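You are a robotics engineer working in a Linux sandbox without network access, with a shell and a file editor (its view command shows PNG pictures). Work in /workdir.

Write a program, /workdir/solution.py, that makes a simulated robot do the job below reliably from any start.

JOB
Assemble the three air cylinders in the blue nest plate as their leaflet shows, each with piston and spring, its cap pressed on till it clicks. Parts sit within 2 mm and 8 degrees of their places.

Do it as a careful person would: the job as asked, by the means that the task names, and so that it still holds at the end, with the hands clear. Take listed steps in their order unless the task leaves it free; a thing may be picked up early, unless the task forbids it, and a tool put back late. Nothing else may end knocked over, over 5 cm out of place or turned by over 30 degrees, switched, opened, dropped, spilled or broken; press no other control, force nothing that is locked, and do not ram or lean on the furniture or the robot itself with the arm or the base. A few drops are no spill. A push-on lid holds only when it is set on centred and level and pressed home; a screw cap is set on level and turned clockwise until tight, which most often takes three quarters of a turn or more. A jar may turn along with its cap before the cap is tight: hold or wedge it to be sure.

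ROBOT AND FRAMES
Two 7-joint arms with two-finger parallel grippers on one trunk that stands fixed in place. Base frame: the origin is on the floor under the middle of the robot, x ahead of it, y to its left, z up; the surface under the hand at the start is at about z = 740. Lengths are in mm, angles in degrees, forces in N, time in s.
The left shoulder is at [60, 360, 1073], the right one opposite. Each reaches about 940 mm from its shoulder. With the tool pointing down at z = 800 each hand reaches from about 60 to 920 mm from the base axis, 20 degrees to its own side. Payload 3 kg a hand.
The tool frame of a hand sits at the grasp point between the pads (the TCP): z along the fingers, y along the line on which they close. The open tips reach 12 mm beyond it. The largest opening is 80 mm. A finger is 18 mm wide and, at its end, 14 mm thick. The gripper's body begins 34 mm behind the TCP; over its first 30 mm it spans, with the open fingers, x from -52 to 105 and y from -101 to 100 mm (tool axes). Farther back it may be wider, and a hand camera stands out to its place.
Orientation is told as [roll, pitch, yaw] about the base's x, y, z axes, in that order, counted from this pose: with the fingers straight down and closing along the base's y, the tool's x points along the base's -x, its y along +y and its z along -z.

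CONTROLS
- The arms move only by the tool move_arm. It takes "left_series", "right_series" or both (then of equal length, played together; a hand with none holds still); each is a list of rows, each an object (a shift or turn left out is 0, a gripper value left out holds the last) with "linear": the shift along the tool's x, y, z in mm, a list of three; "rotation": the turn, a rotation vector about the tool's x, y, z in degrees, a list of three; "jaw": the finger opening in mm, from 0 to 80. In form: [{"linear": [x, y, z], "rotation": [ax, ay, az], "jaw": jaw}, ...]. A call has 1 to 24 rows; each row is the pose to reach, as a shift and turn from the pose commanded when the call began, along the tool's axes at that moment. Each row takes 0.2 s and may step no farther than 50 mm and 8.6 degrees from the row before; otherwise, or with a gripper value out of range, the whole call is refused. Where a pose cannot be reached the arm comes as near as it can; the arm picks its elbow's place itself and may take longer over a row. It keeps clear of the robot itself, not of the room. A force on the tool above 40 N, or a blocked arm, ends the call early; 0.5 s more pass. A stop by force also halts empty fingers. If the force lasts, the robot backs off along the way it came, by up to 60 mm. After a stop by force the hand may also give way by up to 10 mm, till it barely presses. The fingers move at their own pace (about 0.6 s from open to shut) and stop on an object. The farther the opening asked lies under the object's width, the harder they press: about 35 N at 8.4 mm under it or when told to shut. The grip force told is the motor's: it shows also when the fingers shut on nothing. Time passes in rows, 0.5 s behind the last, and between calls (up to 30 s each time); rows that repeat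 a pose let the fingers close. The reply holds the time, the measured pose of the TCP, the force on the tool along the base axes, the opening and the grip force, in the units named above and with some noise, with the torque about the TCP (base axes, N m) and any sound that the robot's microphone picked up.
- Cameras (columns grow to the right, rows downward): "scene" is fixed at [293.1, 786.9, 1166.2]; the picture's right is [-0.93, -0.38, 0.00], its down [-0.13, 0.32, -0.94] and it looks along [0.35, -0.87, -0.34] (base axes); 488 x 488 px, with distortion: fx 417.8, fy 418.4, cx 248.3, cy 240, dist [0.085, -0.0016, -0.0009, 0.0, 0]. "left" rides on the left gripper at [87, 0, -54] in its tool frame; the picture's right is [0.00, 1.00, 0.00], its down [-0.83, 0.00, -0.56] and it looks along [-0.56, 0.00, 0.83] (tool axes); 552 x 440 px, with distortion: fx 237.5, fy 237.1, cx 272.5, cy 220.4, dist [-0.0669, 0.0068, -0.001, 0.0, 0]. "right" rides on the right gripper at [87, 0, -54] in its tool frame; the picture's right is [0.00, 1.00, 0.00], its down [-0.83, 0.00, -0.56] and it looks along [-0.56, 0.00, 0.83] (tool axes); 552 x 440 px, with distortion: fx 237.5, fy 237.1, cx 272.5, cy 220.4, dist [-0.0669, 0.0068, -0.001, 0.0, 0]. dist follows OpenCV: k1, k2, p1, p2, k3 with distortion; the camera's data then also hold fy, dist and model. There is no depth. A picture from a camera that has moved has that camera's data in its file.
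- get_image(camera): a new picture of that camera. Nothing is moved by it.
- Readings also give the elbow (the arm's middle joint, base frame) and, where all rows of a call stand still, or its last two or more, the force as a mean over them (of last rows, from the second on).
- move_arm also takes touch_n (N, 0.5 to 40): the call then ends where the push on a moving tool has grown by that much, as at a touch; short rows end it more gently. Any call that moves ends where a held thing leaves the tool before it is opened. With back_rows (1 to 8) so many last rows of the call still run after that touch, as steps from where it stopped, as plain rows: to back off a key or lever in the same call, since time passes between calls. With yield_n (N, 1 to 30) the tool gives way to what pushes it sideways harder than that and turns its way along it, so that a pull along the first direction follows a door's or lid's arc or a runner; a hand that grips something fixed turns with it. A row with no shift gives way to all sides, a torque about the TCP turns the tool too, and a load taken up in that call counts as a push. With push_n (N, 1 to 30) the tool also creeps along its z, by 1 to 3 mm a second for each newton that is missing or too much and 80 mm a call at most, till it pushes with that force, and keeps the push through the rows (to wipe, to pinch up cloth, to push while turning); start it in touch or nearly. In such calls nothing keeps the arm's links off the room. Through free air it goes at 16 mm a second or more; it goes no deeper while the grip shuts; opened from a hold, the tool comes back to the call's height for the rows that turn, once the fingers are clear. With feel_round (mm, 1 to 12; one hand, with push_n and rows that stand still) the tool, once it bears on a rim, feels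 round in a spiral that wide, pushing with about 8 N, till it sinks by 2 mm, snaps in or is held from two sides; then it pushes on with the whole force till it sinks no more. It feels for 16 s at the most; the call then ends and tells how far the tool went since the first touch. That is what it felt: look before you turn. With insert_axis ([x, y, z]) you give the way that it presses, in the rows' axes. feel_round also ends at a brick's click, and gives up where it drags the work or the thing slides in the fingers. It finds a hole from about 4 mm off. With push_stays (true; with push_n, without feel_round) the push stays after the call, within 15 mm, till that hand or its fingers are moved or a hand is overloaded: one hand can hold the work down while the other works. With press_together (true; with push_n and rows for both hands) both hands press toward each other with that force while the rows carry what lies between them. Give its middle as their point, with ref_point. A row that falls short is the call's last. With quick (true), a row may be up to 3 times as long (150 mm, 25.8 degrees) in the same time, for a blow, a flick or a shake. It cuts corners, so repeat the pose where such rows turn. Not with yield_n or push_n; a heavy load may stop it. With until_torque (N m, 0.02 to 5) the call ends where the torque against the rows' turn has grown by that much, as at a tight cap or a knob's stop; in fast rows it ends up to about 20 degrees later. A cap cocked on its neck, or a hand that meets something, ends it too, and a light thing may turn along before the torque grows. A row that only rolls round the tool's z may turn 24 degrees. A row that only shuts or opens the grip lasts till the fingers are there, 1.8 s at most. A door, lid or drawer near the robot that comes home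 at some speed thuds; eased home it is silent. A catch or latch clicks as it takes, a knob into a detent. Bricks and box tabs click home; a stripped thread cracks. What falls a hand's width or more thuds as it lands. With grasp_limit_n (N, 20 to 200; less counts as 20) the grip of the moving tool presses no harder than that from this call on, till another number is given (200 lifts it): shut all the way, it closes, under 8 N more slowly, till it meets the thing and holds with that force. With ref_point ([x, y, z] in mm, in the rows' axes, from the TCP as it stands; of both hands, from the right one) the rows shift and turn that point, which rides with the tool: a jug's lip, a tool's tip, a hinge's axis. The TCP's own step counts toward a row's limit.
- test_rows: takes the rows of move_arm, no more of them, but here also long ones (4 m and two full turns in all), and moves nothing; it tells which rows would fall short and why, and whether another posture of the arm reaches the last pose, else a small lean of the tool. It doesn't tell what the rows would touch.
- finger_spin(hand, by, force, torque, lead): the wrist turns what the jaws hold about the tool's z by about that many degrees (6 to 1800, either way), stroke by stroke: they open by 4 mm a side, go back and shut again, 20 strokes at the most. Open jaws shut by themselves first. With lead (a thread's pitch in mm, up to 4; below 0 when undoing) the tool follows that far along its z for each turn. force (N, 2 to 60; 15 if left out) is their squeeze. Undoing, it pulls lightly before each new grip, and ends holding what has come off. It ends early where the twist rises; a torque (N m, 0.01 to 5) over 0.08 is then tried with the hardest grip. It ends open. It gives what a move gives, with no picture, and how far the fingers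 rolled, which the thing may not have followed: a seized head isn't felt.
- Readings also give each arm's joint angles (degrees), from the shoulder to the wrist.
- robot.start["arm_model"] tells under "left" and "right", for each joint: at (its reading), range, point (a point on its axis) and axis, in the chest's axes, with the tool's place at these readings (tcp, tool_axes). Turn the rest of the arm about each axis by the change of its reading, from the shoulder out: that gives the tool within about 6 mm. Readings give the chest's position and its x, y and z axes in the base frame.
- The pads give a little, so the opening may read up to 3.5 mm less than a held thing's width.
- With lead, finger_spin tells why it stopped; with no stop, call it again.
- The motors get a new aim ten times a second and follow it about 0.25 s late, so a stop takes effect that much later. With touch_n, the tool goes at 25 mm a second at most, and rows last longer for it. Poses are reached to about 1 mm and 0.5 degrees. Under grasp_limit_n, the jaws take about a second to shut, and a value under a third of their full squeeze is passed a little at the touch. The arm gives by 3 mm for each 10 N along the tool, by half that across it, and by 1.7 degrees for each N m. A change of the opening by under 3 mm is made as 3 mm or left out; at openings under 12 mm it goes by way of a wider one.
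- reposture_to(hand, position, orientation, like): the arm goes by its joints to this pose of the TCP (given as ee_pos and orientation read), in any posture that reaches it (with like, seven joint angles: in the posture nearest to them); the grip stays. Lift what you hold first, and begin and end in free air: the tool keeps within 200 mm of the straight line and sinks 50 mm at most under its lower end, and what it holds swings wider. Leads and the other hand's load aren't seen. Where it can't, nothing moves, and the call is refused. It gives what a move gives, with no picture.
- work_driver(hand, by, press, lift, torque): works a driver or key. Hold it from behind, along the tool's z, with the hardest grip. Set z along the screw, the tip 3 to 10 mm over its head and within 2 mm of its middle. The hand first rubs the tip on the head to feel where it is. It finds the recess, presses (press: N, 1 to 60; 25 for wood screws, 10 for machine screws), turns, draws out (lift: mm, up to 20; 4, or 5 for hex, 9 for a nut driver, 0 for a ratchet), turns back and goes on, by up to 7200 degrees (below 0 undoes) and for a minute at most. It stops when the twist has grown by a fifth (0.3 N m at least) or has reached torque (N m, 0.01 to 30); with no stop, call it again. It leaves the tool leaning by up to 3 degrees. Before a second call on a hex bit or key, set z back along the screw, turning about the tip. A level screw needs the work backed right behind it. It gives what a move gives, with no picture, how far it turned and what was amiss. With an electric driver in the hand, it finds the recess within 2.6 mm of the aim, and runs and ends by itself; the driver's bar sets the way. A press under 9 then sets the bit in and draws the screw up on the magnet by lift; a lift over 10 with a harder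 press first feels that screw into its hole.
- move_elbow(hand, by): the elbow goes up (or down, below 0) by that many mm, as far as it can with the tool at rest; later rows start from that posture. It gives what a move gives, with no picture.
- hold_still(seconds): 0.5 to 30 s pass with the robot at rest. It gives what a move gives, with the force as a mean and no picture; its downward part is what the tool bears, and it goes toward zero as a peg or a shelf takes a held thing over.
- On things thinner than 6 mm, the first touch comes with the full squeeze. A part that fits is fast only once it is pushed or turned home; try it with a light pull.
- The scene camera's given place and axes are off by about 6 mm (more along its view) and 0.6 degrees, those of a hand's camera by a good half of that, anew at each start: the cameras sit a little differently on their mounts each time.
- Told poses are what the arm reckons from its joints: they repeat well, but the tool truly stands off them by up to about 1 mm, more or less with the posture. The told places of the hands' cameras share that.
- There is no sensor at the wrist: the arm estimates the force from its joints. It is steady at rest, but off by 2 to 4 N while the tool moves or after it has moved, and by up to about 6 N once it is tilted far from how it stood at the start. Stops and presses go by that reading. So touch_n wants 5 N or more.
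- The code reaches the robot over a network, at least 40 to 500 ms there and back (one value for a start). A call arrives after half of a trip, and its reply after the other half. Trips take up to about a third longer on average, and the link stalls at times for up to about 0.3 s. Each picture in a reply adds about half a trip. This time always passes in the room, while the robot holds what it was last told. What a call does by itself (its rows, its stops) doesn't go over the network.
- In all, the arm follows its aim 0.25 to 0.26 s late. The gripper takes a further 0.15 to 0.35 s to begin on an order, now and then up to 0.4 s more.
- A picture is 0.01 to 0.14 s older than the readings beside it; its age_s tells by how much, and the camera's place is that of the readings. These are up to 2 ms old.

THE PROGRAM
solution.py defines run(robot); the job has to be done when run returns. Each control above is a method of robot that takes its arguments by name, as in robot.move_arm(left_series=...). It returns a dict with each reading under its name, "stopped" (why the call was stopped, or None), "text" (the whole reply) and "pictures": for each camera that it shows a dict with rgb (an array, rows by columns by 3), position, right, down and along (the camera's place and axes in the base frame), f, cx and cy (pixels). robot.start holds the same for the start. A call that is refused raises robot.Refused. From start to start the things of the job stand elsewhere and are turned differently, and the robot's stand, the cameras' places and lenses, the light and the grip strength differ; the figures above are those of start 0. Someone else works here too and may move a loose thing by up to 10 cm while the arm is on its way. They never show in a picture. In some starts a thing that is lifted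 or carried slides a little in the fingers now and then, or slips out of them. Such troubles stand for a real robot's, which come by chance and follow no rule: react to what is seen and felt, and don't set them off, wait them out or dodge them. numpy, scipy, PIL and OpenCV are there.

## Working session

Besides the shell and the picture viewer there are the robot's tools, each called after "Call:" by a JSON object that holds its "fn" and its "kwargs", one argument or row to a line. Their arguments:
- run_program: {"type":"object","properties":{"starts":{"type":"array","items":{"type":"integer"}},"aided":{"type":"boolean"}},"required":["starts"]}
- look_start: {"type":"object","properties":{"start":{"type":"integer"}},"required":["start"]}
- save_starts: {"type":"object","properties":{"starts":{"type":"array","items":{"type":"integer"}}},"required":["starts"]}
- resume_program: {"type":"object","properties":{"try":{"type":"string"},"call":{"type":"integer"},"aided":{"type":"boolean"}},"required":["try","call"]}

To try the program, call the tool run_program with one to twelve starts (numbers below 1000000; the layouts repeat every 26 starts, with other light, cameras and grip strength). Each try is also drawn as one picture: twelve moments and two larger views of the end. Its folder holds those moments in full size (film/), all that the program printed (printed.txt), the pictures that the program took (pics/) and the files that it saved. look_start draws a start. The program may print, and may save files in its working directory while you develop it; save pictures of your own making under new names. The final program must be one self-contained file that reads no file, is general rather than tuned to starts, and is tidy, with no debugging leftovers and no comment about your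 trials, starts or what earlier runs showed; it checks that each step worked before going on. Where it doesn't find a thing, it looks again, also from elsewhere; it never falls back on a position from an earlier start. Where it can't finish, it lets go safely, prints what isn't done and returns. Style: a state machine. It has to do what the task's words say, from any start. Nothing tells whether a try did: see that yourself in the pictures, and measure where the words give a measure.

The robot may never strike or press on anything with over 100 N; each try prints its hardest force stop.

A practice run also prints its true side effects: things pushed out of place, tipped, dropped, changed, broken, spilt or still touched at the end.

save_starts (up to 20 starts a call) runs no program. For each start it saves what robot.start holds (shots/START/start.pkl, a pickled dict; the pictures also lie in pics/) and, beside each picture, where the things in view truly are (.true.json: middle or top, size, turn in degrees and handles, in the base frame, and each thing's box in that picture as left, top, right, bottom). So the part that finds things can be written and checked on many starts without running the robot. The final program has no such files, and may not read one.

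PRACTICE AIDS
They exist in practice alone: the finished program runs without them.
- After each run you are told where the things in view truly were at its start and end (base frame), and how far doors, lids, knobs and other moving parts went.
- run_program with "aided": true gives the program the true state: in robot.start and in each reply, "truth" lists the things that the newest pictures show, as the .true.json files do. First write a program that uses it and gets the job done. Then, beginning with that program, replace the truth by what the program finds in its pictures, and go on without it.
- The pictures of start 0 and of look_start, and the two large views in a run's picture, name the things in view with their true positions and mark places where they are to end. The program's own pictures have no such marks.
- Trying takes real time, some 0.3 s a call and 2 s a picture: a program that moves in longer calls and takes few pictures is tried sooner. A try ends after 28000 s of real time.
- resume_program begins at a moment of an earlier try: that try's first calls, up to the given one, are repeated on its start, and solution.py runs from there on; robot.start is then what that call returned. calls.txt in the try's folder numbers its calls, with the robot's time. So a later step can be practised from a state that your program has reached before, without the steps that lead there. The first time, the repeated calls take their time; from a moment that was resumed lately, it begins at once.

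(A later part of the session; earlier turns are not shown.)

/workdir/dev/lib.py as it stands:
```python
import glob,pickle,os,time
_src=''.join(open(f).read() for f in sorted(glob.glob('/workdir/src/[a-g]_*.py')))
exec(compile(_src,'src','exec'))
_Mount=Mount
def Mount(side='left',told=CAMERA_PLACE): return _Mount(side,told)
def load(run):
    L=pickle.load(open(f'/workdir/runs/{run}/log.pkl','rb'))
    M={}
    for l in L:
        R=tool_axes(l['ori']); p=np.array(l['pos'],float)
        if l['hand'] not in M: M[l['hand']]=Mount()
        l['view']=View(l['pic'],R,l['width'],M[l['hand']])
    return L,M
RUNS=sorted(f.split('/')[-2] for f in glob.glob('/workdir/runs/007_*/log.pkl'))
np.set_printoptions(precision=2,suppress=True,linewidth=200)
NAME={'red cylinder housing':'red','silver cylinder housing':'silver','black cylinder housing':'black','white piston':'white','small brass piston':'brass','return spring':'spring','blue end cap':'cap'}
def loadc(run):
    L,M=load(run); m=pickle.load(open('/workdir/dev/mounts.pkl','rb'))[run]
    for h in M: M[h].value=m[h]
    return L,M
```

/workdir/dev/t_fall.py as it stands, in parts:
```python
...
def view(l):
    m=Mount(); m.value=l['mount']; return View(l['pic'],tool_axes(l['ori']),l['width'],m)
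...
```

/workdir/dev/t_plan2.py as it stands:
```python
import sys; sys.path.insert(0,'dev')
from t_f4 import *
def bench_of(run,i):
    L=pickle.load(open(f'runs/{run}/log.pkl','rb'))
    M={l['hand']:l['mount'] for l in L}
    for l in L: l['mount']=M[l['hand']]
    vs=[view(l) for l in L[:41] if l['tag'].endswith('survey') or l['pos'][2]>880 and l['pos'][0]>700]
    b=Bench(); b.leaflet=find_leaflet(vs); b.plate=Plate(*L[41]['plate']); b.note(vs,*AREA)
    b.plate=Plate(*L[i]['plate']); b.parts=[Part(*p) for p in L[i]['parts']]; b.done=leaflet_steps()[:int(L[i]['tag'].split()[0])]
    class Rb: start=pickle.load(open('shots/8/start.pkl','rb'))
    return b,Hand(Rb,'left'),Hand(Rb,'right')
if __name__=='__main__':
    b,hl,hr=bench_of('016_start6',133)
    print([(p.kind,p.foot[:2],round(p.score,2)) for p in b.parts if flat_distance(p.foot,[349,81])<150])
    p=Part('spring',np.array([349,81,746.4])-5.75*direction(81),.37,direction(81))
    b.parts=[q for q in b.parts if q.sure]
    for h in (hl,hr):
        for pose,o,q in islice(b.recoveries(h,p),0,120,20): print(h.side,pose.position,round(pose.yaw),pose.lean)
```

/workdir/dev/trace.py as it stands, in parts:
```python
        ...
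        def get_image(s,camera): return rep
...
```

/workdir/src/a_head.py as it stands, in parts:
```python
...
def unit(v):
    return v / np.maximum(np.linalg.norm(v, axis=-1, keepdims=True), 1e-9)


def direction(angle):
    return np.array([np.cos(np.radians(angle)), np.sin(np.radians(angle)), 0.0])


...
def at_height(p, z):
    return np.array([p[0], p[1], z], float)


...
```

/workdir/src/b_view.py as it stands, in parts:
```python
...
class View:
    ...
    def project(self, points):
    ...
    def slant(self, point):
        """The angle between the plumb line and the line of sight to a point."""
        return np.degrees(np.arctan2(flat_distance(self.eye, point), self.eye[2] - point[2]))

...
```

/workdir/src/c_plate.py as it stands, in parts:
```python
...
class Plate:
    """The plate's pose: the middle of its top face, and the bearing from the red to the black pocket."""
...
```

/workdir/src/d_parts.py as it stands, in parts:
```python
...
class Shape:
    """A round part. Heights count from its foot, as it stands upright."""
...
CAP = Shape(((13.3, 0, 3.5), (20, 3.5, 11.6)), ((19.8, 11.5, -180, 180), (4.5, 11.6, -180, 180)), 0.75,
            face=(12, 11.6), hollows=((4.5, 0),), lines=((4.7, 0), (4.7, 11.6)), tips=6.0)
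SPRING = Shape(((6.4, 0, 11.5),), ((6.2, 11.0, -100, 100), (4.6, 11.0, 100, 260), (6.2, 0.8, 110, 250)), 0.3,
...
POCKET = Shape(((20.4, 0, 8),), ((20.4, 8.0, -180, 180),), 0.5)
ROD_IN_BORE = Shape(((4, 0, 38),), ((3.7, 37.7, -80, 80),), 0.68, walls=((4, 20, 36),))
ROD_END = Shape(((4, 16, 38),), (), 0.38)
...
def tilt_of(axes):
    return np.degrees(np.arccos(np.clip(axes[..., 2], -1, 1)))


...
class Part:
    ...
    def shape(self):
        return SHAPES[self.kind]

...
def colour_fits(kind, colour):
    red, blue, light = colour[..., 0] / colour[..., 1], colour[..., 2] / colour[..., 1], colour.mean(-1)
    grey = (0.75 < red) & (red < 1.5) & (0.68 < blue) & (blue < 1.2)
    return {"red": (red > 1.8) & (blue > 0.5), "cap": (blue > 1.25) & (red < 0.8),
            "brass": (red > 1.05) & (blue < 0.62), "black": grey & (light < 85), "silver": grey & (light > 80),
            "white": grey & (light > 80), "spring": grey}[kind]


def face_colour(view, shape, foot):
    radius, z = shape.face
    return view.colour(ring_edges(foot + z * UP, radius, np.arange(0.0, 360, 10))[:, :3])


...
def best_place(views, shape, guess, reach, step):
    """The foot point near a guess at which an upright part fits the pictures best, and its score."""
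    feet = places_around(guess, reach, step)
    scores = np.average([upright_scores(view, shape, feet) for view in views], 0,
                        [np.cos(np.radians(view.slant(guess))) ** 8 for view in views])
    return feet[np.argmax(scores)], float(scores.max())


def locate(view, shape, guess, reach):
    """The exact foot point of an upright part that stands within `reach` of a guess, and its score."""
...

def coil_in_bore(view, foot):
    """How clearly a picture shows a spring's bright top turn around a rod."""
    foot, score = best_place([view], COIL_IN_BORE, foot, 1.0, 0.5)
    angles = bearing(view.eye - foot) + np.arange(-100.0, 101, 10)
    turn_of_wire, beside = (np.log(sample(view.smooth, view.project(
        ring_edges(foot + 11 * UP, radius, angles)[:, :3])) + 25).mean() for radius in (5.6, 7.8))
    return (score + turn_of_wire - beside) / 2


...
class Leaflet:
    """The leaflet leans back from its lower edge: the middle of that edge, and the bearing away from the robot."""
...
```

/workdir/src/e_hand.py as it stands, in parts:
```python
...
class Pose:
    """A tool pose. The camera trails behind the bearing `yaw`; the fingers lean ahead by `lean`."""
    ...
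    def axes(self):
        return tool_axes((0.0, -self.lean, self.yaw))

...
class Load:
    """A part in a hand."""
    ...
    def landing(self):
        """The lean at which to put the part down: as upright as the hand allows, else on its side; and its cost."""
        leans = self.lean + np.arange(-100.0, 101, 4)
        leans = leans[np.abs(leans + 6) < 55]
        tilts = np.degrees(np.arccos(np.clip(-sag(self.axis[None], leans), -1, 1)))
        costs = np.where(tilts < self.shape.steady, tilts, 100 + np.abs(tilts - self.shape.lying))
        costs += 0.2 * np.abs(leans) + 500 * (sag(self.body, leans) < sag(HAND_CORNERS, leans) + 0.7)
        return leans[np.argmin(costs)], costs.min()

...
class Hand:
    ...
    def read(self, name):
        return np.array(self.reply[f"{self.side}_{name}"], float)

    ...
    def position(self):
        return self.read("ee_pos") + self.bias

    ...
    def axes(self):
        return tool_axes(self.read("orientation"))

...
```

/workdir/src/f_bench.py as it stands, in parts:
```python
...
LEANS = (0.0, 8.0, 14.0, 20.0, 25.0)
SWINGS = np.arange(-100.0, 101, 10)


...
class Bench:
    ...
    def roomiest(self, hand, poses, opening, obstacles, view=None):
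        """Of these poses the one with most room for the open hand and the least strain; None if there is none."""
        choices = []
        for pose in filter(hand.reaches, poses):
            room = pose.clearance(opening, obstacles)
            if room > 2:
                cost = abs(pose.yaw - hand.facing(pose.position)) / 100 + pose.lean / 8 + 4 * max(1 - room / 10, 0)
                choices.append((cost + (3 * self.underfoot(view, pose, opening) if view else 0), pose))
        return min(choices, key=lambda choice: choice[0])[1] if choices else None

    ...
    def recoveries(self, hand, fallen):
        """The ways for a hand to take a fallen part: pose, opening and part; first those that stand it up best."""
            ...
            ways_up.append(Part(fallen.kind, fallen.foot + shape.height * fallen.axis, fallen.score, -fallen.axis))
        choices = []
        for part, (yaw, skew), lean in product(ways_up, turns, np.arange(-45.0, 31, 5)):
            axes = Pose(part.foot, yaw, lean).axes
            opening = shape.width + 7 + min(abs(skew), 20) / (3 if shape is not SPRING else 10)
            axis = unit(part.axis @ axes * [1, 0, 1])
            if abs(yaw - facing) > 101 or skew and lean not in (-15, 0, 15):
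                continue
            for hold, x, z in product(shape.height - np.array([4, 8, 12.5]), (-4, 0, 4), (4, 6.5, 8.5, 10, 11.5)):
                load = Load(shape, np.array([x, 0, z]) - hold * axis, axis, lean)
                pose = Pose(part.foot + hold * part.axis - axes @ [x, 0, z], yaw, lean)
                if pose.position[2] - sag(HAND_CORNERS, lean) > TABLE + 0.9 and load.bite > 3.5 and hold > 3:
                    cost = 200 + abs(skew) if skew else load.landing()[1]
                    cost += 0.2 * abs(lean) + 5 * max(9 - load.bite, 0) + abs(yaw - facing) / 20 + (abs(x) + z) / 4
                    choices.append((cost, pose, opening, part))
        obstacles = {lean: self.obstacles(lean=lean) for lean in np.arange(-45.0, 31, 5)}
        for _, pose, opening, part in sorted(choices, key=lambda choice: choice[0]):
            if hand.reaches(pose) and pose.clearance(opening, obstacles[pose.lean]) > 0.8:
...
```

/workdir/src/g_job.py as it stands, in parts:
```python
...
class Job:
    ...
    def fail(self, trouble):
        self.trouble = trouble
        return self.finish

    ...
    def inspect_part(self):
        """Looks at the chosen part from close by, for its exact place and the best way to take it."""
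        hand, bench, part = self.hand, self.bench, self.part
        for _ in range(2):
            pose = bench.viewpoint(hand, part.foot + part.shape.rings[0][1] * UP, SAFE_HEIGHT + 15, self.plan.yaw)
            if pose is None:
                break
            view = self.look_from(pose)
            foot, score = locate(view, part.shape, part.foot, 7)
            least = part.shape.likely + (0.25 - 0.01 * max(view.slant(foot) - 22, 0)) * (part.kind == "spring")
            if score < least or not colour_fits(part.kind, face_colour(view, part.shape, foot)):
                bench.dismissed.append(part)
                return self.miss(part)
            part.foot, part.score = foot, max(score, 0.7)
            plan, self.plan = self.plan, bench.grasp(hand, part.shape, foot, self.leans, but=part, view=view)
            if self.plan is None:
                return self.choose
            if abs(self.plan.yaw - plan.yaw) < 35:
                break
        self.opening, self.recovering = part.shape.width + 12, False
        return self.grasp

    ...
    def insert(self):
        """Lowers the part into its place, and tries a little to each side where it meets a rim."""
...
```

```bash
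cd /workdir && cat > /tmp/v.py <<'EOF'
import sys; sys.path.insert(0,'dev')
from t_fall import *
L=pickle.load(open('runs/029_start74/log.pkl','rb'))
def crop(i,p,r=45,z=4):
    v=view(L[i]); u=np.round(v.project(np.array(p,float))).astype(int)
    im=cv2.copyMakeBorder(v.rgb[...,::-1].astype(np.uint8),r,r,r,r,cv2.BORDER_CONSTANT)
    return cv2.resize(im[u[1]:u[1]+2*r,u[0]:u[0]+2*r],None,fx=z,fy=z,interpolation=cv2.INTER_CUBIC)
for i in (109,116,117,134): print(i,L[i]['tag'],[(t['name'],t['centre'],t['tilt']) for t in L[i]['truth'] if 'cap' in t['name']])
cv2.imwrite('/tmp/s.png',np.vstack([np.hstack([crop(109,[663,185,750]),crop(110,[663,185,750]),crop(116,[682,83,750]),crop(117,[682,83,750])]),
 np.hstack([crop(k,[607,59,773]) for k in (181,182,183,184)])]))
EOF
python3 /tmp/v.py
```

```text
109 11 inspect_part [('blue end cap', [581.0, -35.0, 777.0], 0), ('blue end cap', [663.0, 185.0, 746.0], 0), ('blue end cap', [584.0, 27.0, 777.0], 0), ('yellow coil cap', [648.0, 355.0, 747.0], 0)]
116 11 inspect_part [('blue end cap', [581.0, -35.0, 777.0], 0), ('blue end cap', [683.0, 83.0, 746.0], 180), ('blue end cap', [584.0, 27.0, 777.0], 0), ('yellow coil cap', [648.0, 355.0, 747.0], 0)]
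117 11 grasp [('blue end cap', [581.0, -35.0, 777.0], 0), ('blue end cap', [683.0, 83.0, 746.0], 180), ('blue end cap', [584.0, 27.0, 777.0], 0), ('yellow coil cap', [648.0, 355.0, 747.0], 0)]
134 11 inspect_part [('blue end cap', [581.0, -35.0, 777.0], 0), ('blue end cap', [426.0, 134.0, 746.0], 180), ('blue end cap', [584.0, 27.0, 777.0], 0), ('yellow coil cap', [648.0, 355.0, 747.0], 0)]
```

View /tmp/s.png

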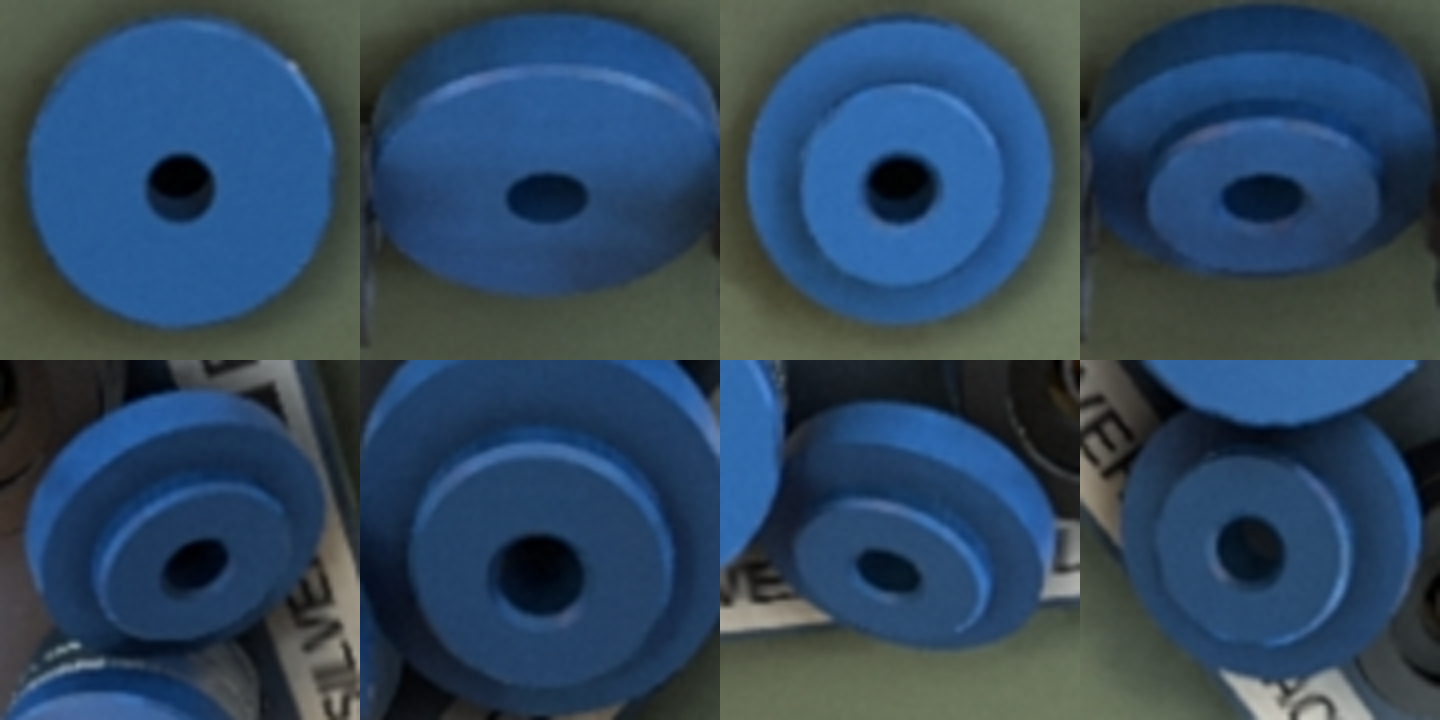

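```bash
cd /workdir && cat dev/build.sh; for i in 1 2 3 4 5 6; do echo "--- inj$i"; cat dev/inj$i.py | cut -c1-200; done; grep -n "74[0-9]\.\|75[0-9]\." runs/029_start74/calls.txt | cut -c1-150 | head -30
```

```text
#!/bin/bash
cd /workdir
if [ "$1" = final ]; then cat src/[a-z]_*.py > solution.py; else
{ cat src/[a-z]_*.py; echo; echo "STATES='survey take_bearings search seek_fallen search_everywhere choose inspect_part grasp carry follow_plate set_down insert press check let_go_of_nothing back_off finish report'.split()"; cat dev/trace.py; [ -n "$1" ] && cat "$1"; } > solution.py; fi
python3 -c "import ast;ast.parse(open('solution.py').read())" && wc -l solution.py
--- inj1


# ======== development: let go of parts during carries
INJ={3:1,4:1,5:1,6:1,7:1,8:1}
_send1=Hand.send
def _send2(self,rows,**o):
    j=JOB[0]; k=len(j.bench.done)
    if self.load and STATE[0]=='carry' and INJ.get(k,0)>0 and len(rows)>=4 and abs(rows[-1]['linear'][0])+abs(rows[-1]['linear'][1])>50:
        INJ[k]-=1
        rows=rows[:4]; rows[0]['jaw']=self.opening+7
        _send1(self,rows,**o)
        raise Slipped
    return _send1(self,rows,**o)
Hand.send=_send2
--- inj2


# ======== development: lay springs on their side and recover them
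RNG=np.random.default_rng(1); NDROP=[0]
def _carry(self):
    hand=self.hand; NDROP[0]+=1; self.tries.clear()
    B('=== spring in hand again, drops so far',NDROP[0]-1,'t=%.0f'%hand.reply['time'])
    if NDROP[0]>6 or hand.reply['time']>1300: return self.fail('experiment over')
    spots=self.bench.bare_spots(hand.position+RNG.normal(0,60,3))
    spot=spots[RNG.integers(8)]
    for _ in range(50):
        pose=Pose(at_height(spot,TABLE+36),hand.facing(spot)+RNG.uniform(-90,90),-42.0)
        if hand.reaches(pose) and pose.clearance(30,self.bench.obstacles(lean=-42))>3 and hand.gets_to(pose): break
        spot=spots[RNG.integers(len(spots))]
    self.travel(pose); hand.go(pose,stride=10.0)
    hand.set_jaws(25); raise Slipped
Job.carry=_carry
def main(robot):
    j=JOB[0]; j.steps=j.steps[6:7]; j.run()
--- inj3


# ======== development: let go of parts over the plate
INJ={1:1,3:1,5:1,6:1,8:1,10:1}; RNG=np.random.default_rng()
_send1=Hand.send
def _send2(self,rows,**o):
    j=JOB[0]; k=len(j.bench.done)
    if self.load and STATE[0]=='insert' and INJ.get(k,0)>0 and len(rows)>=5 and not o:
        INJ[k]-=1; n=RNG.integers(0,2)
        f=RNG.uniform(0.5,1.0)
        rows=[dict(r,linear=[f*x for x in r['linear']]) for r in rows[:4]]; rows[n]['jaw']=self.opening+7
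        _send1(self,rows,**o)
        B('   dropped at',j.bench.plate.local(self.foot)[:2]-POCKETS[j.step.colour])
        raise Slipped
    return _send1(self,rows,**o)
Hand.send=_send2
_count0=Job.count
def _count(self,what):
    n=_count0(self,what)
    return n*2 if what in('search','everywhere') and n>1 else n
Job.count=_count
def _fail(self,trouble):
    B('FAILED',trouble,'- going on'); 
    if self.hand.load or self.hand.reply['time']>1500: self.trouble=trouble; return self.finish
    self.bench.done.append(self.step); self.bench.lost.clear(); return self.choose
Job.fail=_fail
--- inj4


# ======== development: let go of parts while they are lowered
RNG=np.random.default_rng(); INJ={k:n for k,n in zip((0,1,3,4,5,6,7,9,11),(0,2,0,2,0,0,2,5,0))}
_send1=Hand.send
def _send2(self,rows,**o):
    j=JOB[0]; k=len(j.bench.done)
    if self.load and STATE[0]=='insert' and k in INJ and o:
        if INJ[k]==0:
            del INJ[k]
            rows=[dict(r) for r in rows[:2]]; rows[0]['jaw']=self.opening+7
            _send1(self,rows)
            B('   dropped at',j.bench.plate.local(self.foot)-np.r_[POCKETS[j.step.colour],0])
            raise Slipped
        INJ[k]-=1
    return _send1(self,rows,**o)
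Hand.send=_send2
_ptc=Job.push_till_click
def _ptc2(self):
    if self.hand.load and len(self.bench.done)==10: return B('   press skipped')
    _ptc(self); B('   pressed',bool(self.hand.load),self.hand.clicked)
Job.push_till_click=_ptc2
--- inj5


# ======== development: let go of pistons while they are lowered; stop after the pistons
INJ={3:[0,1],4:[2,1],5:[0,0,1]}
_send1=Hand.send
def _send2(self,rows,**o):
    j=JOB[0]; k=len(j.bench.done)
    if self.load and STATE[0]=='insert' and INJ.get(k) and o:
        if INJ[k][0]==0:
            INJ[k].pop(0)
            rows=[dict(r) for r in rows[:2]]; rows[0]['jaw']=self.opening+7
            _send1(self,rows)
            B('   dropped at',j.bench.plate.local(self.foot)-np.r_[POCKETS[j.step.colour],0])
            raise Slipped
        INJ[k][0]-=1
    return _send1(self,rows,**o)
Hand.send=_send2
_ch=Job.choose
Job.choose=lambda self: self.finish if len(self.bench.done)==6 else _ch(self)
--- inj6


# ======== development: the believed plate pose jumps, as if the plate had been moved
RNG=np.random.default_rng(); INJ={1:0,4:0,6:180,8:90,10:-90}
_carry=Job.carry
def _c2(self):
    k=len(self.bench.done)
    if k in INJ:
        p=self.bench.plate; self.bench.plate=Plate(p.centre+98*direction(INJ.pop(k)+RNG.uniform(-40,40)),p.yaw+RNG.uniform(-15,15))
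        B('   plate believed at',self.bench.plate.centre,'was',p.centre)
    return _carry(self)
Job.carry=_c2
468:468 740.2 s move_arm
469:469 740.2 s get_image
470:470 742.1 s move_arm
471:471 743.5 s move_arm
472:472 745.0 s move_arm
473:473 746.6 s move_arm
474:474 747.4 s move_arm
475:475 749.2 s move_arm
476:476 749.3 s get_image
477:477 751.1 s move_arm
478:478 751.2 s get_image
479:479 753.2 s move_arm
480:480 753.2 s get_image
481:481 755.3 s move_arm
482:482 755.3 s get_image
483:483 757.4 s move_arm
484:484 757.4 s get_image
1123:1123 1740.2 s move_arm
1124:1124 1745.5 s move_arm
1125:1125 1745.6 s get_image
1126:1126 1747.2 s move_arm
1127:1127 1747.3 s get_image
1128:1128 1748.7 s move_arm
1129:1129 1748.8 s get_image
1130:1130 1750.4 s move_arm
1131:1131 1750.5 s get_image
1132:1132 1759.8 s move_arm
1133:1133 1759.9 s get_image
```

```bash
cd /workdir && cat > /tmp/v.py <<'EOF'
import sys,glob; sys.path.insert(0,'dev')
from t_fall import *
SP=Shape(((13.3,8.1,11.6),),((13.1,11.6,-180,180),),0.5)
res=[]
for f in sorted(glob.glob('runs/02[79]_*/log.pkl')):
    L=pickle.load(open(f,'rb'))
    for i,l in enumerate(L):
        if l['tag'].endswith('inspect_part') and int(l['tag'].split()[0])>=9:
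            v=view(l)
            for t in l['truth'] or []:
                if t['name']=='blue end cap' and t['centre'][2]<750 and v.slant(np.array(t['centre']))<30:
                    foot,s=locate(v,CAP,at_height(t['centre'],TABLE),7)
                    res.append((f.split('/')[1],i,t['tilt'],round(s,2),round(best_place([v],SP,foot,2,0.5)[1],2)))
print([r for r in res if r[2]>10]); print(sorted(r[4] for r in res if r[2]<=10))
EOF
python3 /tmp/v.py
```

```text
[('029_start74', 116, 180, 0.98, 0.94), ('029_start74', 134, 180, 0.96, 0.91), ('029_start74', 152, 180, 0.96, 0.94)]
[0.0, 0.01, 0.01, 0.01, 0.01, 0.01, 0.01, 0.01, 0.01, 0.01, 0.01, 0.01, 0.01, 0.01, 0.01, 0.01, 0.01, 0.01, 0.01, 0.01, 0.01, 0.01, 0.01, 0.02, 0.02, 0.02, 0.02, 0.02, 0.02, 0.02, 0.02, 0.02, 0.02, 0.02, 0.02, 0.02, 0.02, 0.02, 0.02, 0.02, 0.02, 0.02, 0.02, 0.02, 0.02, 0.02, 0.02, 0.02, 0.02, 0.02, 0.02, 0.02, 0.02, 0.02, 0.03, 0.03, 0.03, 0.03, 0.03, 0.03, 0.03, 0.03, 0.03, 0.03, 0.04, 0.04, 0.04, 0.04, 0.05, 0.05, 0.05, 0.05, 0.05, 0.05, 0.06, 0.06, 0.06, 0.06, 0.09, 0.1]
```

```bash
cd /workdir && python3 - <<'EOF'
import re
p='src/d_parts.py'; s=open(p).read()
s=s.replace('''ROD_IN_BORE = Shape(''','''SPIGOT = Shape(((13.3, 0, 11.6),), ((13.1, 11.6, -180, 180),), 0.45)
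ROD_IN_BORE = Shape(''',1)
s=s.replace('''def coil_in_bore(view, foot):''','''def lies_upside_down(view, part):
    """Whether a picture shows a cap with its spigot on top."""
    return part.kind == "cap" and best_place([view], SPIGOT, part.foot, 2, 0.5)[1] > SPIGOT.likely


def coil_in_bore(view, foot):''',1)
open(p,'w').write(s)
p='src/g_job.py'; s=open(p).read()
old='''            if score < least or not colour_fits(part.kind, face_colour(view, part.shape, foot)):
'''
new='''            if (score < least or not colour_fits(part.kind, face_colour(view, part.shape, foot))
                    or lies_upside_down(view, Part(part.kind, foot))):
'''
assert old in s
s=s.replace(old,new); open(p,'w').write(s)
EOF
cat dev/t_fall.py | head -30
cat > dev/mkstate.py <<'EOF'
"""mkstate.py run picture-index -> dev/inj7.py: resume with the bench as it was at that picture"""
import sys,base64,zlib; sys.path.insert(0,'dev')
from t_plan2 import *
run,i=sys.argv[1],int(sys.argv[2])
b,_,_=bench_of(run,i); L=pickle.load(open(f'runs/{run}/log.pkl','rb'))
st=dict(leaflet=(b.leaflet.foot,b.leaflet.yaw),plate=(b.plate.centre,b.plate.yaw),parts=[(p.kind,p.foot,p.score) for p in b.parts],n=len(b.done),foreign=b.foreign,clutter=(b.clutter*(np.linalg.norm(b.grid-b.grid,axis=-1)==0)).astype(np.float16),mounts={l['hand']:l['mount'] for l in L})
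print(st['parts'],st['n'])
open('dev/inj7.py','w').write('''

# ======== development: resume with a saved bench
import base64,zlib
ST=pickle.loads(zlib.decompress(base64.b64decode(%r)))
_run0=run
def run(robot):
    a=robot.get_image(camera='left'); b=robot.get_image(camera='right')
    class Rb:
        start={**a,'pictures':{**a['pictures'],**b['pictures']}}
        def __getattr__(s,n): return getattr(robot,n)
    _run0(Rb())
def main(robot):
    j=JOB[0]; b=j.bench
    b.leaflet=Leaflet(*ST['leaflet']); b.plate=Plate(*ST['plate']); b.parts=[Part(*p) for p in ST['parts']]; b.done=j.steps[:ST['n']]
    b.foreign=ST['foreign']; b.clutter=ST['clutter'].astype(np.float32)
    for h in j.hands: h.mount.value=ST['mounts'][h.side]
    j.hand=min(j.hands,key=lambda h:h.position[2])
    j.survey=j.choose
    j.run()
''' % base64.b64encode(zlib.compress(pickle.dumps(st))).decode())
EOF
dev/build.sh && python3 dev/mkstate.py 029_start74 116 && dev/build.sh dev/inj7.py; ls -la solution.py; sed -n 1,40p src/b_view.py
```

```text
import sys; sys.path.insert(0,'dev')
from lib import *
def view(l):
    m=Mount(); m.value=l['mount']; return View(l['pic'],tool_axes(l['ori']),l['width'],m)
def draw(v,part,size=32,scale=4):
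    u,w=np.round(v.project(part.middle)).astype(int)
    im=cv2.copyMakeBorder(v.rgb,200,200,200,200,0)[np.clip(w,-100,540)+200-size:np.clip(w,-100,540)+200+size,np.clip(u,-100,650)+200-size:np.clip(u,-100,650)+200+size,::-1]
    im=cv2.resize(im,None,fx=scale,fy=scale,interpolation=cv2.INTER_CUBIC)
    p,t,l=part.shape.contour; s=unit(v.eye-part.middle); f=frames(part.axis,s)
    wt=l[int(round(np.degrees(np.arccos(s@part.axis))/5))]
    for q in (v.project(part.foot+p[wt>0]@f)-[u-size,w-size]+.5)*scale: cv2.circle(im,tuple(q.astype(int)),1,(255,0,255),-1)
    return im
if __name__=='__main__':
    L=pickle.load(open('runs/010_start8/log.pkl','rb'))
    rows=[]
    for ids,c in ((range(122,127),(425,-60)),(range(141,146),(559,89))):
        vs=[view(L[i]) for i in ids]; plate=Plate(*L[ids[-1]]['plate']); c=np.array([*c,TABLE])
        st=leaflet_steps()[:6]
        parts=[Part(s.kind,at_height(plate.pocket(s.colour),s.seat)) for s in st]+[Part('spring',np.array([671,52,740.]))]
        rel=Relief(c,plate,parts)
        g=level_grid(c[:2]-110,c[:2]+110,TABLE+3,1.5)
        cl=cv2.blur(from_above(vs,g,stand_out)[...,0],(5,5))>0.3
        spots=g[cl|(plate.gap(g)<15)]
        for kind in ('spring','white','brass','cap','silver','black','red'):
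            t=time.time(); p=find_fallen(vs,kind,rel,spots)
            print(kind,len(spots),p.middle,'tilt %.0f bearing %.0f score %.2f'%(tilt_of(p.axis),bearing(p.axis),p.score),'%.1fs'%(time.time()-t))
            if kind=='spring': rows.append(np.hstack([draw(v,p) for v in vs]))
    cv2.imwrite('/tmp/s.png',np.vstack(rows))
2011 solution.py
[('cap', array([682.09,  82.82, 740.  ]), 0.94950691148878), ('spring', array([498.09,  19.82, 740.  ]), 0.407875663515086), ('spring', array([497.09, -32.18, 740.  ]), 0.3861352283660354), ('spring', array([543. , 565.5, 740. ]), 0.39601955528027843), ('spring', array([642.5, 565.5, 740. ]), 0.3488218394123631)] 11
2031 solution.py
-rw-r--r-- 1 agent agent 330858 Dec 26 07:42 solution.py

# ---------------------------------------------------------------- pictures

CAMERA_PLACE = np.array([86.7, 0.0, -53.7])
CAMERA_SIGHT = np.array([-0.56, 0.0, 0.83])
CAMERA_SAG = {"left": 1.3, "right": 0.4}


class Mount:
    """A hand camera's told place in the tool frame, and corrections: a shift, a turn, and a change of height.

    A camera may be set forward on its mount, along its line of sight.
    """

    def __init__(self, side, told):
        forward = (told - CAMERA_PLACE) @ CAMERA_SIGHT - CAMERA_SAG[side]
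        self.place = CAMERA_PLACE + forward * (forward > 0.7) * CAMERA_SIGHT
        self.value = np.zeros(7)


class View:
    """A hand camera's picture with the pose that it was taken from."""

    def __init__(self, picture, axes, opening, mount):
        self.picture, self.axes, self.opening, self.mount = picture, axes, opening, mount
        told = np.array([picture["right"], picture["down"], picture["along"]]).T
        self.told_axes = Rotation.from_matrix(told).as_matrix()
        self.rgb = np.ascontiguousarray(picture["rgb"][..., :3])
        self.clear = self.clear_of_hand()

    @cached_property
    def smooth(self):
        return cv2.GaussianBlur(self.rgb.astype(np.float32), (0, 0), 0.6)

    @cached_property
    def grain(self):
        """Per pixel, the direction of an edge there as a doubled angle, fading where contrast is weak."""
        return edge_field(cv2.GaussianBlur(np.log(self.rgb.astype(np.float32) + 25), (0, 0), 0.9), 0.022)

    @property
```

Call:
{"fn": "resume_program", "kwargs": {
  "try": "029_start74",
  "call": 483,
  "aided": true
}}

```text
start 74: the program crashed; ended at 758 s after 2 calls; force stops 0; side effects: none; picture: runs/030_start74/film.png
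truly, at the start (base frame, mm): blue nest plate middle [589.0, 26.0, 749.0], turned 88.0 degrees; red cylinder housing middle [696.0, 261.0, 752.0], turned 112.0 degrees; white piston middle [432.0, 4.0, 759.0], turned -42.0 degrees; return spring middle [626.0, -241.0, 746.0], turned 24.0 degrees; silver cylinder housing middle [680.0, 96.0, 752.0], turned -35.0 degrees; white piston middle [412.0, -272.0, 759.0], turned 32.0 degrees; return spring middle [515.0, -122.0, 746.0], turned 34.0 degrees; black cylinder housing middle [551.0, 174.0, 752.0], turned -12.0 degrees; small brass piston middle [479.0, 77.0, 759.0], turned 10.0 degrees; return spring middle [566.0, -175.0, 746.0], turned -145.0 degrees; blue end cap middle [490.0, -46.0, 746.0], turned 150.0 degrees; blue end cap middle [663.0, 185.0, 746.0], turned 62.0 degrees; blue end cap middle [696.0, -153.0, 746.0], turned 101.0 degrees; pressure gauge middle [713.0, 355.0, 764.0], turned -90.0 degrees; solenoid coil middle [592.0, 356.0, 754.0], turned -85.0 degrees; yellow coil cap middle [648.0, 355.0, 747.0], turned 90.0 degrees
truly, at the end (base frame, mm): blue nest plate middle [589.0, 26.0, 749.0], turned 88.0 degrees; red cylinder housing middle [581.0, -35.0, 762.0], turned 83.0 degrees; white piston middle [581.0, -35.0, 772.0], turned -56.0 degrees; silver cylinder housing middle [584.0, 27.0, 762.0], turned -55.0 degrees; blue end cap middle [581.0, -35.0, 777.0], turned 112.0 degrees; blue end cap middle [683.0, 83.0, 746.0], turned 144.0 degrees; air cylinder leaflet middle [903.0, 21.0, 873.0], turned -87.0 degrees; badge box middle [958.0, -390.0, 765.0], turned -88.0 degrees; pressure gauge middle [713.0, 355.0, 764.0], turned -90.0 degrees
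Traceback (most recent call last):
  File "solution.py", line 2023, in run
    _run0(Rb())
    ~~~~~^^^^^^
  File "solution.py", line 2006, in run
    JOB[0]=Job(robot)
           ~~~^^^^^^^
  File "solution.py", line 1436, in __init__
    self.hands = [Hand(robot, side) for side in ("left", "right")]
                  ~~~~^^^^^^^^^^^^^
  File "solution.py", line 985, in __init__
    self.mount = Mount(side, (robot.start["pictures"][side]["position"] - self.position) @ self.axes)
                                                                          ^^^^^^^^^^^^^
  File "solution.py", line 997, in position
    return self.read("ee_pos") + self.bias
           ~~~~~~~~~^^^^^^^^^^
  File "solution.py", line 993, in read
    return np.array(self.reply[f"{self.side}_{name}"], float)
                    ~~~~~~~~~~^^^^^^^^^^^^^^^^^^^^^^^
KeyError: 'left_ee_pos'
```

```bash
cd /workdir && sed -i "s/start={\*\*a,'pictures'/start={**robot.start,'pictures'/" dev/mkstate.py dev/inj7.py && dev/build.sh dev/inj7.py
```

```text
2031 solution.py
```

Call:
{"fn": "resume_program", "kwargs": {
  "try": "029_start74",
  "call": 483,
  "aided": true
}}

```text
start 74: the program ran to its end; ended at 1381 s after 351 calls; force stops 0; side effects: none; picture: runs/031_start74/film.png
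truly, at the start (base frame, mm): blue nest plate middle [589.0, 26.0, 749.0], turned 88.0 degrees; red cylinder housing middle [696.0, 261.0, 752.0], turned 112.0 degrees; white piston middle [432.0, 4.0, 759.0], turned -42.0 degrees; return spring middle [626.0, -241.0, 746.0], turned 24.0 degrees; silver cylinder housing middle [680.0, 96.0, 752.0], turned -35.0 degrees; white piston middle [412.0, -272.0, 759.0], turned 32.0 degrees; return spring middle [515.0, -122.0, 746.0], turned 34.0 degrees; black cylinder housing middle [551.0, 174.0, 752.0], turned -12.0 degrees; small brass piston middle [479.0, 77.0, 759.0], turned 10.0 degrees; return spring middle [566.0, -175.0, 746.0], turned -145.0 degrees; blue end cap middle [490.0, -46.0, 746.0], turned 150.0 degrees; blue end cap middle [663.0, 185.0, 746.0], turned 62.0 degrees; blue end cap middle [696.0, -153.0, 746.0], turned 101.0 degrees; pressure gauge middle [713.0, 355.0, 764.0], turned -90.0 degrees; solenoid coil middle [592.0, 356.0, 754.0], turned -85.0 degrees; yellow coil cap middle [648.0, 355.0, 747.0], turned 90.0 degrees
truly, at the end (base frame, mm): blue nest plate middle [589.0, 26.0, 749.0], turned 88.0 degrees; red cylinder housing middle [581.0, -35.0, 762.0], turned 83.0 degrees; white piston middle [581.0, -35.0, 772.0], turned -56.0 degrees; silver cylinder housing middle [584.0, 27.0, 762.0], turned -55.0 degrees; black cylinder housing middle [587.0, 88.0, 762.0], turned -30.0 degrees; small brass piston middle [587.0, 88.0, 772.0], turned 0.0 degrees; blue end cap middle [581.0, -35.0, 777.0], turned 112.0 degrees; blue end cap middle [381.0, 246.0, 746.0], turned 50.0 degrees; blue end cap middle [584.0, 27.0, 777.0], turned 128.0 degrees; solenoid coil middle [592.0, 356.0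, 754.0], turned -85.0 degrees; air cylinder leaflet middle [903.0, 21.0, 873.0], turned -87.0 degrees; yellow coil cap middle [648.0, 355.0, 747.0], turned 90.0 degrees; pressure gauge middle [713.0, 355.0, 764.0], turned -90.0 degrees; solenoid coil middle [592.0, 414.0, 754.0], turned -102.0 degrees; brass thumb nut middle [528.0, 415.0, 747.0], turned 90.0 degrees; yellow coil cap middle [648.0, 415.0, 747.0], turned 90.0 degrees
                                 
                                                                                                                                                                                                                                                                                                                                                                                                                
                                                                                                                                                                                                                                                                                                                                                                                                                
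                                                                                                                                                                                                                                                                                                                                                                                                                
                                                                                                                                                                                                                                                                                                                                                                                                                
                                                                                                                                                                                                                                                                                                                                                                                                                
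                                                                                                                                                                                                                                                                                                                                                                                                                
[11] report left t=1381   done 11 a part could not be found
```

```bash
cd /workdir; cut -c1-200 runs/031_start74/brief.txt | head -70; grep -n "put_down\|locate\|call" runs/031_start74/printed.txt | cut -c1-200 | head -40
```

```text
[11] search left t=760
fallen#9 cap [682.9  82.7 745.8] tilt 180 bear 93 score 0.84 true [([683.0, 83.0, 746.0], 180, 144.0)]
fallen#13 cap [682.8  82.8 745.8] tilt 180 bear -75 score 0.84 true [([683.0, 83.0, 746.0], 180, 144.0)]
[11] grasp left t=810 yaw -64 lean 15
[11] set_down left t=832
[11] search left t=852
[11] search left t=869
fallen#30 cap [436.2 173.7 745.8] tilt 180 bear -38 score 0.82 true [([436.0, 173.0, 746.0], 180, 81.0)]
fallen#34 cap [436.1 173.7 745.8] tilt 180 bear 126 score 0.84 true [([436.0, 173.0, 746.0], 180, 81.0)]
[11] grasp left t=919 yaw -26 lean 15
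[11] set_down left t=942
[11] search left t=959
[11] search left t=975
fallen#51 cap [420.  276.  745.8] tilt 180 bear 32 score 0.84 true [([420.0, 275.0, 746.0], 180, 30.0)]
fallen#55 cap [420.1 275.9 745.8] tilt 180 bear -62 score 0.83 true [([420.0, 275.0, 746.0], 180, 30.0)]
[11] grasp left t=1024 yaw -13 lean 15
[11] set_down left t=1046
[11] search left t=1065
UNWIND left [417.5 188.3 884.9] [-82.6  15.8 102.9 155.6 -30.1  31.5  21.3]
-> [ 21.4  -8.4   2.4 144.7   0.1  43.9  -0.1]
[11] search left t=1087
fallen#72 cap [435.  167.9 745.8] tilt 180 bear 49 score 0.83 true [([435.0, 168.0, 746.0], 180, -76.0)]
fallen#76 cap [435.  167.9 745.8] tilt 180 bear 47 score 0.84 true [([435.0, 168.0, 746.0], 180, -76.0)]
[11] grasp left t=1137 yaw -27 lean 15
[11] set_down left t=1159
[11] search left t=1176
[11] search left t=1192
fallen#93 cap [424.  280.7 745.8] tilt 180 bear 16 score 0.83 true [([424.0, 280.0, 746.0], 180, -129.0)]
fallen#97 cap [424.  280.6 745.8] tilt 180 bear 86 score 0.83 true [([424.0, 280.0, 746.0], 180, -129.0)]
[11] grasp left t=1241 yaw -12 lean 15
[11] set_down left t=1264
[11] search left t=1282
UNWIND left [416.9 189.4 884.4] [-83.8  15.2 104.1 156.  -29.4  30.9  21. ]
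-> [ 22.3  -8.5   1.5 144.7   0.1  43.8   0. ]
fallen#108 cap [437.2 168.3 745.8] tilt 180 bear -137 score 0.83 true [([437.0, 168.0, 746.0], 180, 124.0)]
fallen#112 cap [437.4 168.4 745.8] tilt 180 bear 19 score 0.83 true [([437.0, 168.0, 746.0], 180, 124.0)]
[11] grasp left t=1339 yaw -27 lean 15
[11] set_down left t=1362
[11] search left t=1379
carried 1602
3:    locate#0 ['cap'] [682.6  82.9 740. ] d [0.5 0.1] score 0.98 slant 16
16:    put_down [425. 150.] yaw -120 lean -53 tilt 112
17:      call [425.1 150.2 740. ] F [-1.1, -0.7, -1.4] w 38.8 6 stopped in row 10 (left hand): TOUCH 
21:    locate#15 ['cap'] [431.8 157.5 740. ] d [6.7 7.3] score 0.09 slant 17
30:    locate#21 ['cap'] [435.8 174.  740. ] d [-0.3 -0.2] score 0.96 slant 15
45:    put_down [425. 255.] yaw -76 lean -53 tilt 112
46:      call [424.6 255.6 740.5] F [0.4, -3.0, 0.1] w 37.6 6 stopped in row 10 (left hand): TOUCH 
50:    locate#36 ['cap'] [421.2 263.6 740. ] d [-3.4  8. ] score 0.21 slant 14
57:    locate#42 ['cap'] [419.7 275.9 740. ] d [0.7 0.3] score 0.96 slant 16
67:    put_down [425. 150.] yaw -120 lean -53 tilt 112
68:      call [425.  149.9 740.5] F [-0.3, -2.1, 1.2] w 37.7 6 stopped in row 10 (left hand): TOUCH 
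72:    locate#57 ['cap'] [432.5 156.7 740. ] d [7.6 6.7] score 0.26 slant 18
83:    locate#63 ['cap'] [434.3 168.5 740. ] d [-0.7 -0.4] score 0.96 slant 15
98:    put_down [425. 255.] yaw -76 lean -53 tilt 112
99:      call [424.5 255.  740.4] F [-1.5, -2.4, -1.2] w 38.3 6 stopped in row 10 (left hand): TOUCH 
103:    locate#78 ['cap'] [422.4 262.3 740. ] d [-2.1  7.4] score 0.00 slant 14
111:    locate#84 ['cap'] [423.6 280.6 740. ] d [0.6 0.6] score 0.97 slant 16
121:    put_down [425. 150.] yaw -120 lean -53 tilt 112
122:      call [425.  150.3 740.8] F [-0.1, -0.6, 1.6] w 38.8 6 stopped in row 10 (left hand): TOUCH 
126:    locate#99 ['cap'] [432.5 157.4 740. ] d [7.4 7. ] score 0.19 slant 17
139:    put_down [380. 225.] yaw -93 lean -53 tilt 112
140:      call [380.3 224.5 740.2] F [-2.2, -2.2, -0.9] w 38.8 6 stopped in row 11 (left hand): TOUCH 
144:    locate#114 ['cap'] [382.  231.7 740. ] d [1.7 7.2] score 0.19 slant 16
```

```bash
cd /workdir && grep -h "grasp .* lean \(30\|25\|-45\|-40\)" runs/0[12]*/printed.txt | awk '{print $NF}' | sort | uniq -c; grep -h "put_down" runs/0[12]*/printed.txt | awk '{for(i=1;i<=NF;i++) if($i=="lean") print $(i+1)}' | sort -n | uniq -c | tr '\n' ';'; echo; grep -h -A1 "put_down.*lean \(2[5-9]\|3[0-9]\|4[0-9]\)" runs/0[12]*/printed.txt | cut -c1-150 | head -30; grep -h -A3 "grasp .* lean 30" runs/0[12]*/printed.txt | cut -c1-150 | head -20
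```

```text
      1 -40
     11 25
      3 30
      8 -60;      8 -59;     55 -58;      2 -55;      1 -44;      1 -19;      1 -16;      1 -15;      1 -8;      1 -5;      2 -4;    141 0;      1 2;      1 3;      8 4;      1 5;      1 8;      7 14;      2 20;      1 22;      1 23;      1 24;      2 25;      1 30;
    put_down [665.   0.] yaw -31 lean 25 tilt 0
      call [665.6  -0.5 740. ] F [0.0, 0.9, 0.5] w 6.7 6 stopped in row 12 (left hand): TOUCH 
--
    put_down [665.   0.] yaw -31 lean 25 tilt 0
      call [665.   -0.3 740.2] F [1.0, 0.7, 0.1] w 6.8 6 stopped in row 11 (left hand): TOUCH 
--
    put_down [425.   0.] yaw -35 lean 30 tilt 90
      call [424.7  -0.1 740.3] F [0.7, -0.3, -0.1] w 38.9 6 stopped in row 12 (left hand): TOUCH 
[3] grasp left t=428 yaw 51 lean 30 
[3] set_down left t=446  
    put_down [395. 225.] yaw -112 lean -58 tilt 12
      call [394.6 225.  740.6] F [0.4, -2.2, 1.1] w 6.5 6 stopped in row 10 (left hand): TOUCH 
--
[0] grasp left t=318 yaw 28 lean 30 
[0] set_down left t=341  
    put_down [395. -15.] yaw -128 lean -58 tilt 2
    put_down [425. -30.] yaw -127 lean -58 tilt 2
--
[0] grasp left t=422 yaw -35 lean 30 
[0] set_down left t=444  
    put_down [650.  15.] yaw -110 lean -58 tilt 2
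      call [649.5  14.2 741. ] F [2.1, -0.9, 1.8] w 38.6 6 stopped in row 11 (left hand): TOUCH 
```

```bash
cd /workdir && python3 - <<'EOF'
p='src/f_bench.py'; s=open(p).read()
old='''            for hold, x, z in product(shape.height - np.array([4, 8, 12.5]), (-4, 0, 4), (4, 6.5, 8.5, 10, 11.5)):
'''
new='''            for hold, (x, z) in product(shape.height - np.array([4, 8, 12.5]), grips):
'''
assert old in s; s=s.replace(old,new)
old='''        choices = []
        for part, (yaw, skew), lean in product('''
new='''        grips = list(product((-4, 0, 4), (4, 6.5, 8.5, 10, 11.5))) + [PAD_CORNER] * (shape is CAP)
        choices = []
        for part, (yaw, skew), lean in product('''
assert old in s; s=s.replace(old,new)
old='''SWINGS = np.arange(-100.0, 101, 10)
'''
new=old+'''PAD_CORNER = (6.5, 10.5)    # x and z in the tool frame
'''
assert old in s; s=s.replace(old,new)
open(p,'w').write(s)
p='src/e_hand.py'; s=open(p).read()
old='''        leans = self.lean + np.arange(-100.0, 101, 4)
'''
new='''        leans = self.lean + np.arange(-100.0, 101, 2)
'''
assert old in s; s=s.replace(old,new)
old='''        costs += 0.2 * np.abs(leans) + 500 *'''
new='''        costs += 100 * (tilts > self.shape.lying + 12)
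        costs += 0.2 * np.abs(leans) + 500 *'''
assert old in s; s=s.replace(old,new)
open(p,'w').write(s)
EOF
cat >> dev/inj7.py <<'EOF'
_sr=Job.search
def _sr2(self):
    return self.fail('experiment over') if self.hand.reply['time']>960 else _sr(self)
Job.search=_sr2
EOF
dev/build.sh dev/inj7.py
cat > /tmp/v.py <<'EOF'
import sys; sys.path.insert(0,'dev')
from t_plan2 import *
b,hl,hr=bench_of('029_start74',116); b.parts=[]
for kind,ax,z in (('cap',-UP,TABLE+11.6),('black',-UP,TABLE+25),('cap',direction(30),TABLE+20),('black',direction(30),TABLE+20),('white',unit(direction(30)-0.185*UP),TABLE+9.9),('spring',direction(30),TABLE+6.4)):
  for xy in ([682.8,82.8],[436,173]):
    p=Part(kind,np.array([*xy,z]),0.8,ax); t=time.time()
    for pose,o,q in list(islice(b.recoveries(hl,p),0,120,8))[:3]:
        ld=Load(q.shape,(q.foot-pose.position)@pose.axes,unit(q.axis@pose.axes*[1,0,1]),pose.lean); L=ld.landing()
        print(kind,xy,np.round(pose.position,1),round(pose.yaw),pose.lean,'bite %.1f'%ld.bite,'landing',L[0],'tilt %.0f'%tilt_of(Pose(pose.position,0,L[0]).axes@ld.axis),'%.1fs'%(time.time()-t))
EOF
python3 /tmp/v.py
```

```text
2038 solution.py
cap [682.8, 82.8] [682.8  82.4 756.3] -94 30.0 bite 3.9 landing -52.0 tilt 98 0.9s
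cap [682.8, 82.8] [683.8  80.8 755.3] -64 15.0 bite 4.0 landing -53.0 tilt 112 0.9s
cap [682.8, 82.8] [681.4  80.7 756.1] -124 20.0 bite 3.9 landing -52.0 tilt 108 0.9s
cap [436, 173] [436.3 172.8 756.3] -26 30.0 bite 3.9 landing -52.0 tilt 98 0.6s
cap [436, 173] [436.3 173.2 756.3] 34 30.0 bite 3.9 landing -52.0 tilt 98 0.6s
cap [436, 173] [437.5 173.1 756.3] 4 25.0 bite 3.9 landing -51.0 tilt 104 0.6s
black [682.8, 82.8] [683.3  90.5 757.9] -94 30.0 bite 10.1 landing -58.0 tilt 92 2.4s
black [682.8, 82.8] [683.8  86.9 759.9] -104 30.0 bite 14.6 landing -56.0 tilt 94 2.4s
black [682.8, 82.8] [683.   86.  758.1] -94 30.0 bite 16.9 landing -54.0 tilt 96 2.4s
black [436, 173] [429.1 176.4 757.9] -26 30.0 bite 10.1 landing -58.0 tilt 92 2.1s
black [436, 173] [431.9 174.2 759.9] -16 30.0 bite 14.6 landing -56.0 tilt 94 2.1s
black [436, 173] [431.8 173.5 759.9] -6 30.0 bite 14.6 landing -56.0 tilt 94 2.1s
cap [682.8, 82.8] [695.2  90.  763.6] 30 -30.0 bite 7.9 landing 32.0 tilt 28 0.3s
cap [682.8, 82.8] [689.4  86.6 764. ] 30 0.0 bite 8.0 landing 0.0 tilt 90 0.3s
cap [682.8, 82.8] [685.9  84.6 764. ] 30 0.0 bite 7.8 landing 0.0 tilt 90 0.3s
cap [436, 173] [442.6 176.8 764. ] 30 0.0 bite 8.0 landing 0.0 tilt 90 0.2s
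cap [436, 173] [439.1 174.8 764. ] 30 0.0 bite 7.8 landing 0.0 tilt 90 0.2s
cap [436, 173] [439.4 175.  764. ] 30 -5.0 bite 7.8 landing -5.0 tilt 90 0.2s
black [682.8, 82.8] [700.3  92.9 765.6] 30 -30.0 bite 15.4 landing 36.0 tilt 24 0.3s
black [682.8, 82.8] [697.3  91.2 767.4] 30 -30.0 bite 12.8 landing 34.0 tilt 26 0.3s
black [682.8, 82.8] [702.1  94.  761.9] 30 -25.0 bite 12.4 landing 37.0 tilt 28 0.3s
black [436, 173] [454.2 183.5 764. ] 30 0.0 bite 12.0 landing 0.0 tilt 90 0.3s
black [436, 173] [454.2 183.5 764. ] 30 0.0 bite 12.0 landing 0.0 tilt 90 0.3s
black [436, 173] [450.7 181.5 766.5] 30 0.0 bite 15.7 landing 0.0 tilt 90 0.3s
white [682.8, 82.8] [708.3  97.5 752.9] 30 0.0 bite 14.8 landing 0.0 tilt 100 0.1s
white [682.8, 82.8] [708.3  97.5 753.7] 30 0.0 bite 12.7 landing 0.0 tilt 100 0.1s
white [682.8, 82.8] [707.6  97.1 754.4] 30 5.0 bite 9.4 landing 5.0 tilt 100 0.1s
white [436, 173] [461.5 187.7 752.9] 30 0.0 bite 14.8 landing 0.0 tilt 100 0.1s
white [436, 173] [461.5 187.7 753.7] 30 0.0 bite 12.7 landing 0.0 tilt 100 0.1s
white [436, 173] [460.8 187.3 754.4] 30 5.0 bite 9.4 landing 5.0 tilt 100 0.1s
spring [682.8, 82.8] [689.3  86.6 754.9] 30 0.0 bite 11.4 landing 0.0 tilt 90 0.4s
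spring [682.8, 82.8] [689.9  86.9 754.9] 30 -5.0 bite 11.2 landing -5.0 tilt 90 0.4s
spring [682.8, 82.8] [686.5  84.9 755.2] 30 -5.0 bite 11.0 landing -5.0 tilt 90 0.4s
spring [436, 173] [436.5 173.3 755.8] 30 20.0 bite 4.9 landing -46.0 tilt 24 0.2s
spring [436, 173] [442.9 177.  754.9] 30 0.0 bite 11.2 landing 0.0 tilt 90 0.2s
spring [436, 173] [438.4 174.4 754.9] 30 5.0 bite 11.0 landing 5.0 tilt 90 0.2s
```

```bash
cd /workdir && python3 - <<'EOF'
p='src/d_parts.py'; s=open(p).read()
old='''lines=((4.7, 0), (4.7, 11.6)), tips=6.0)'''
assert old in s; s=s.replace(old,'''lines=((4.7, 0), (4.7, 11.6)), tips=6.0, steady=60.0)''')
open(p,'w').write(s)
EOF
dev/build.sh dev/inj7.py
```

```text
2038 solution.py
```

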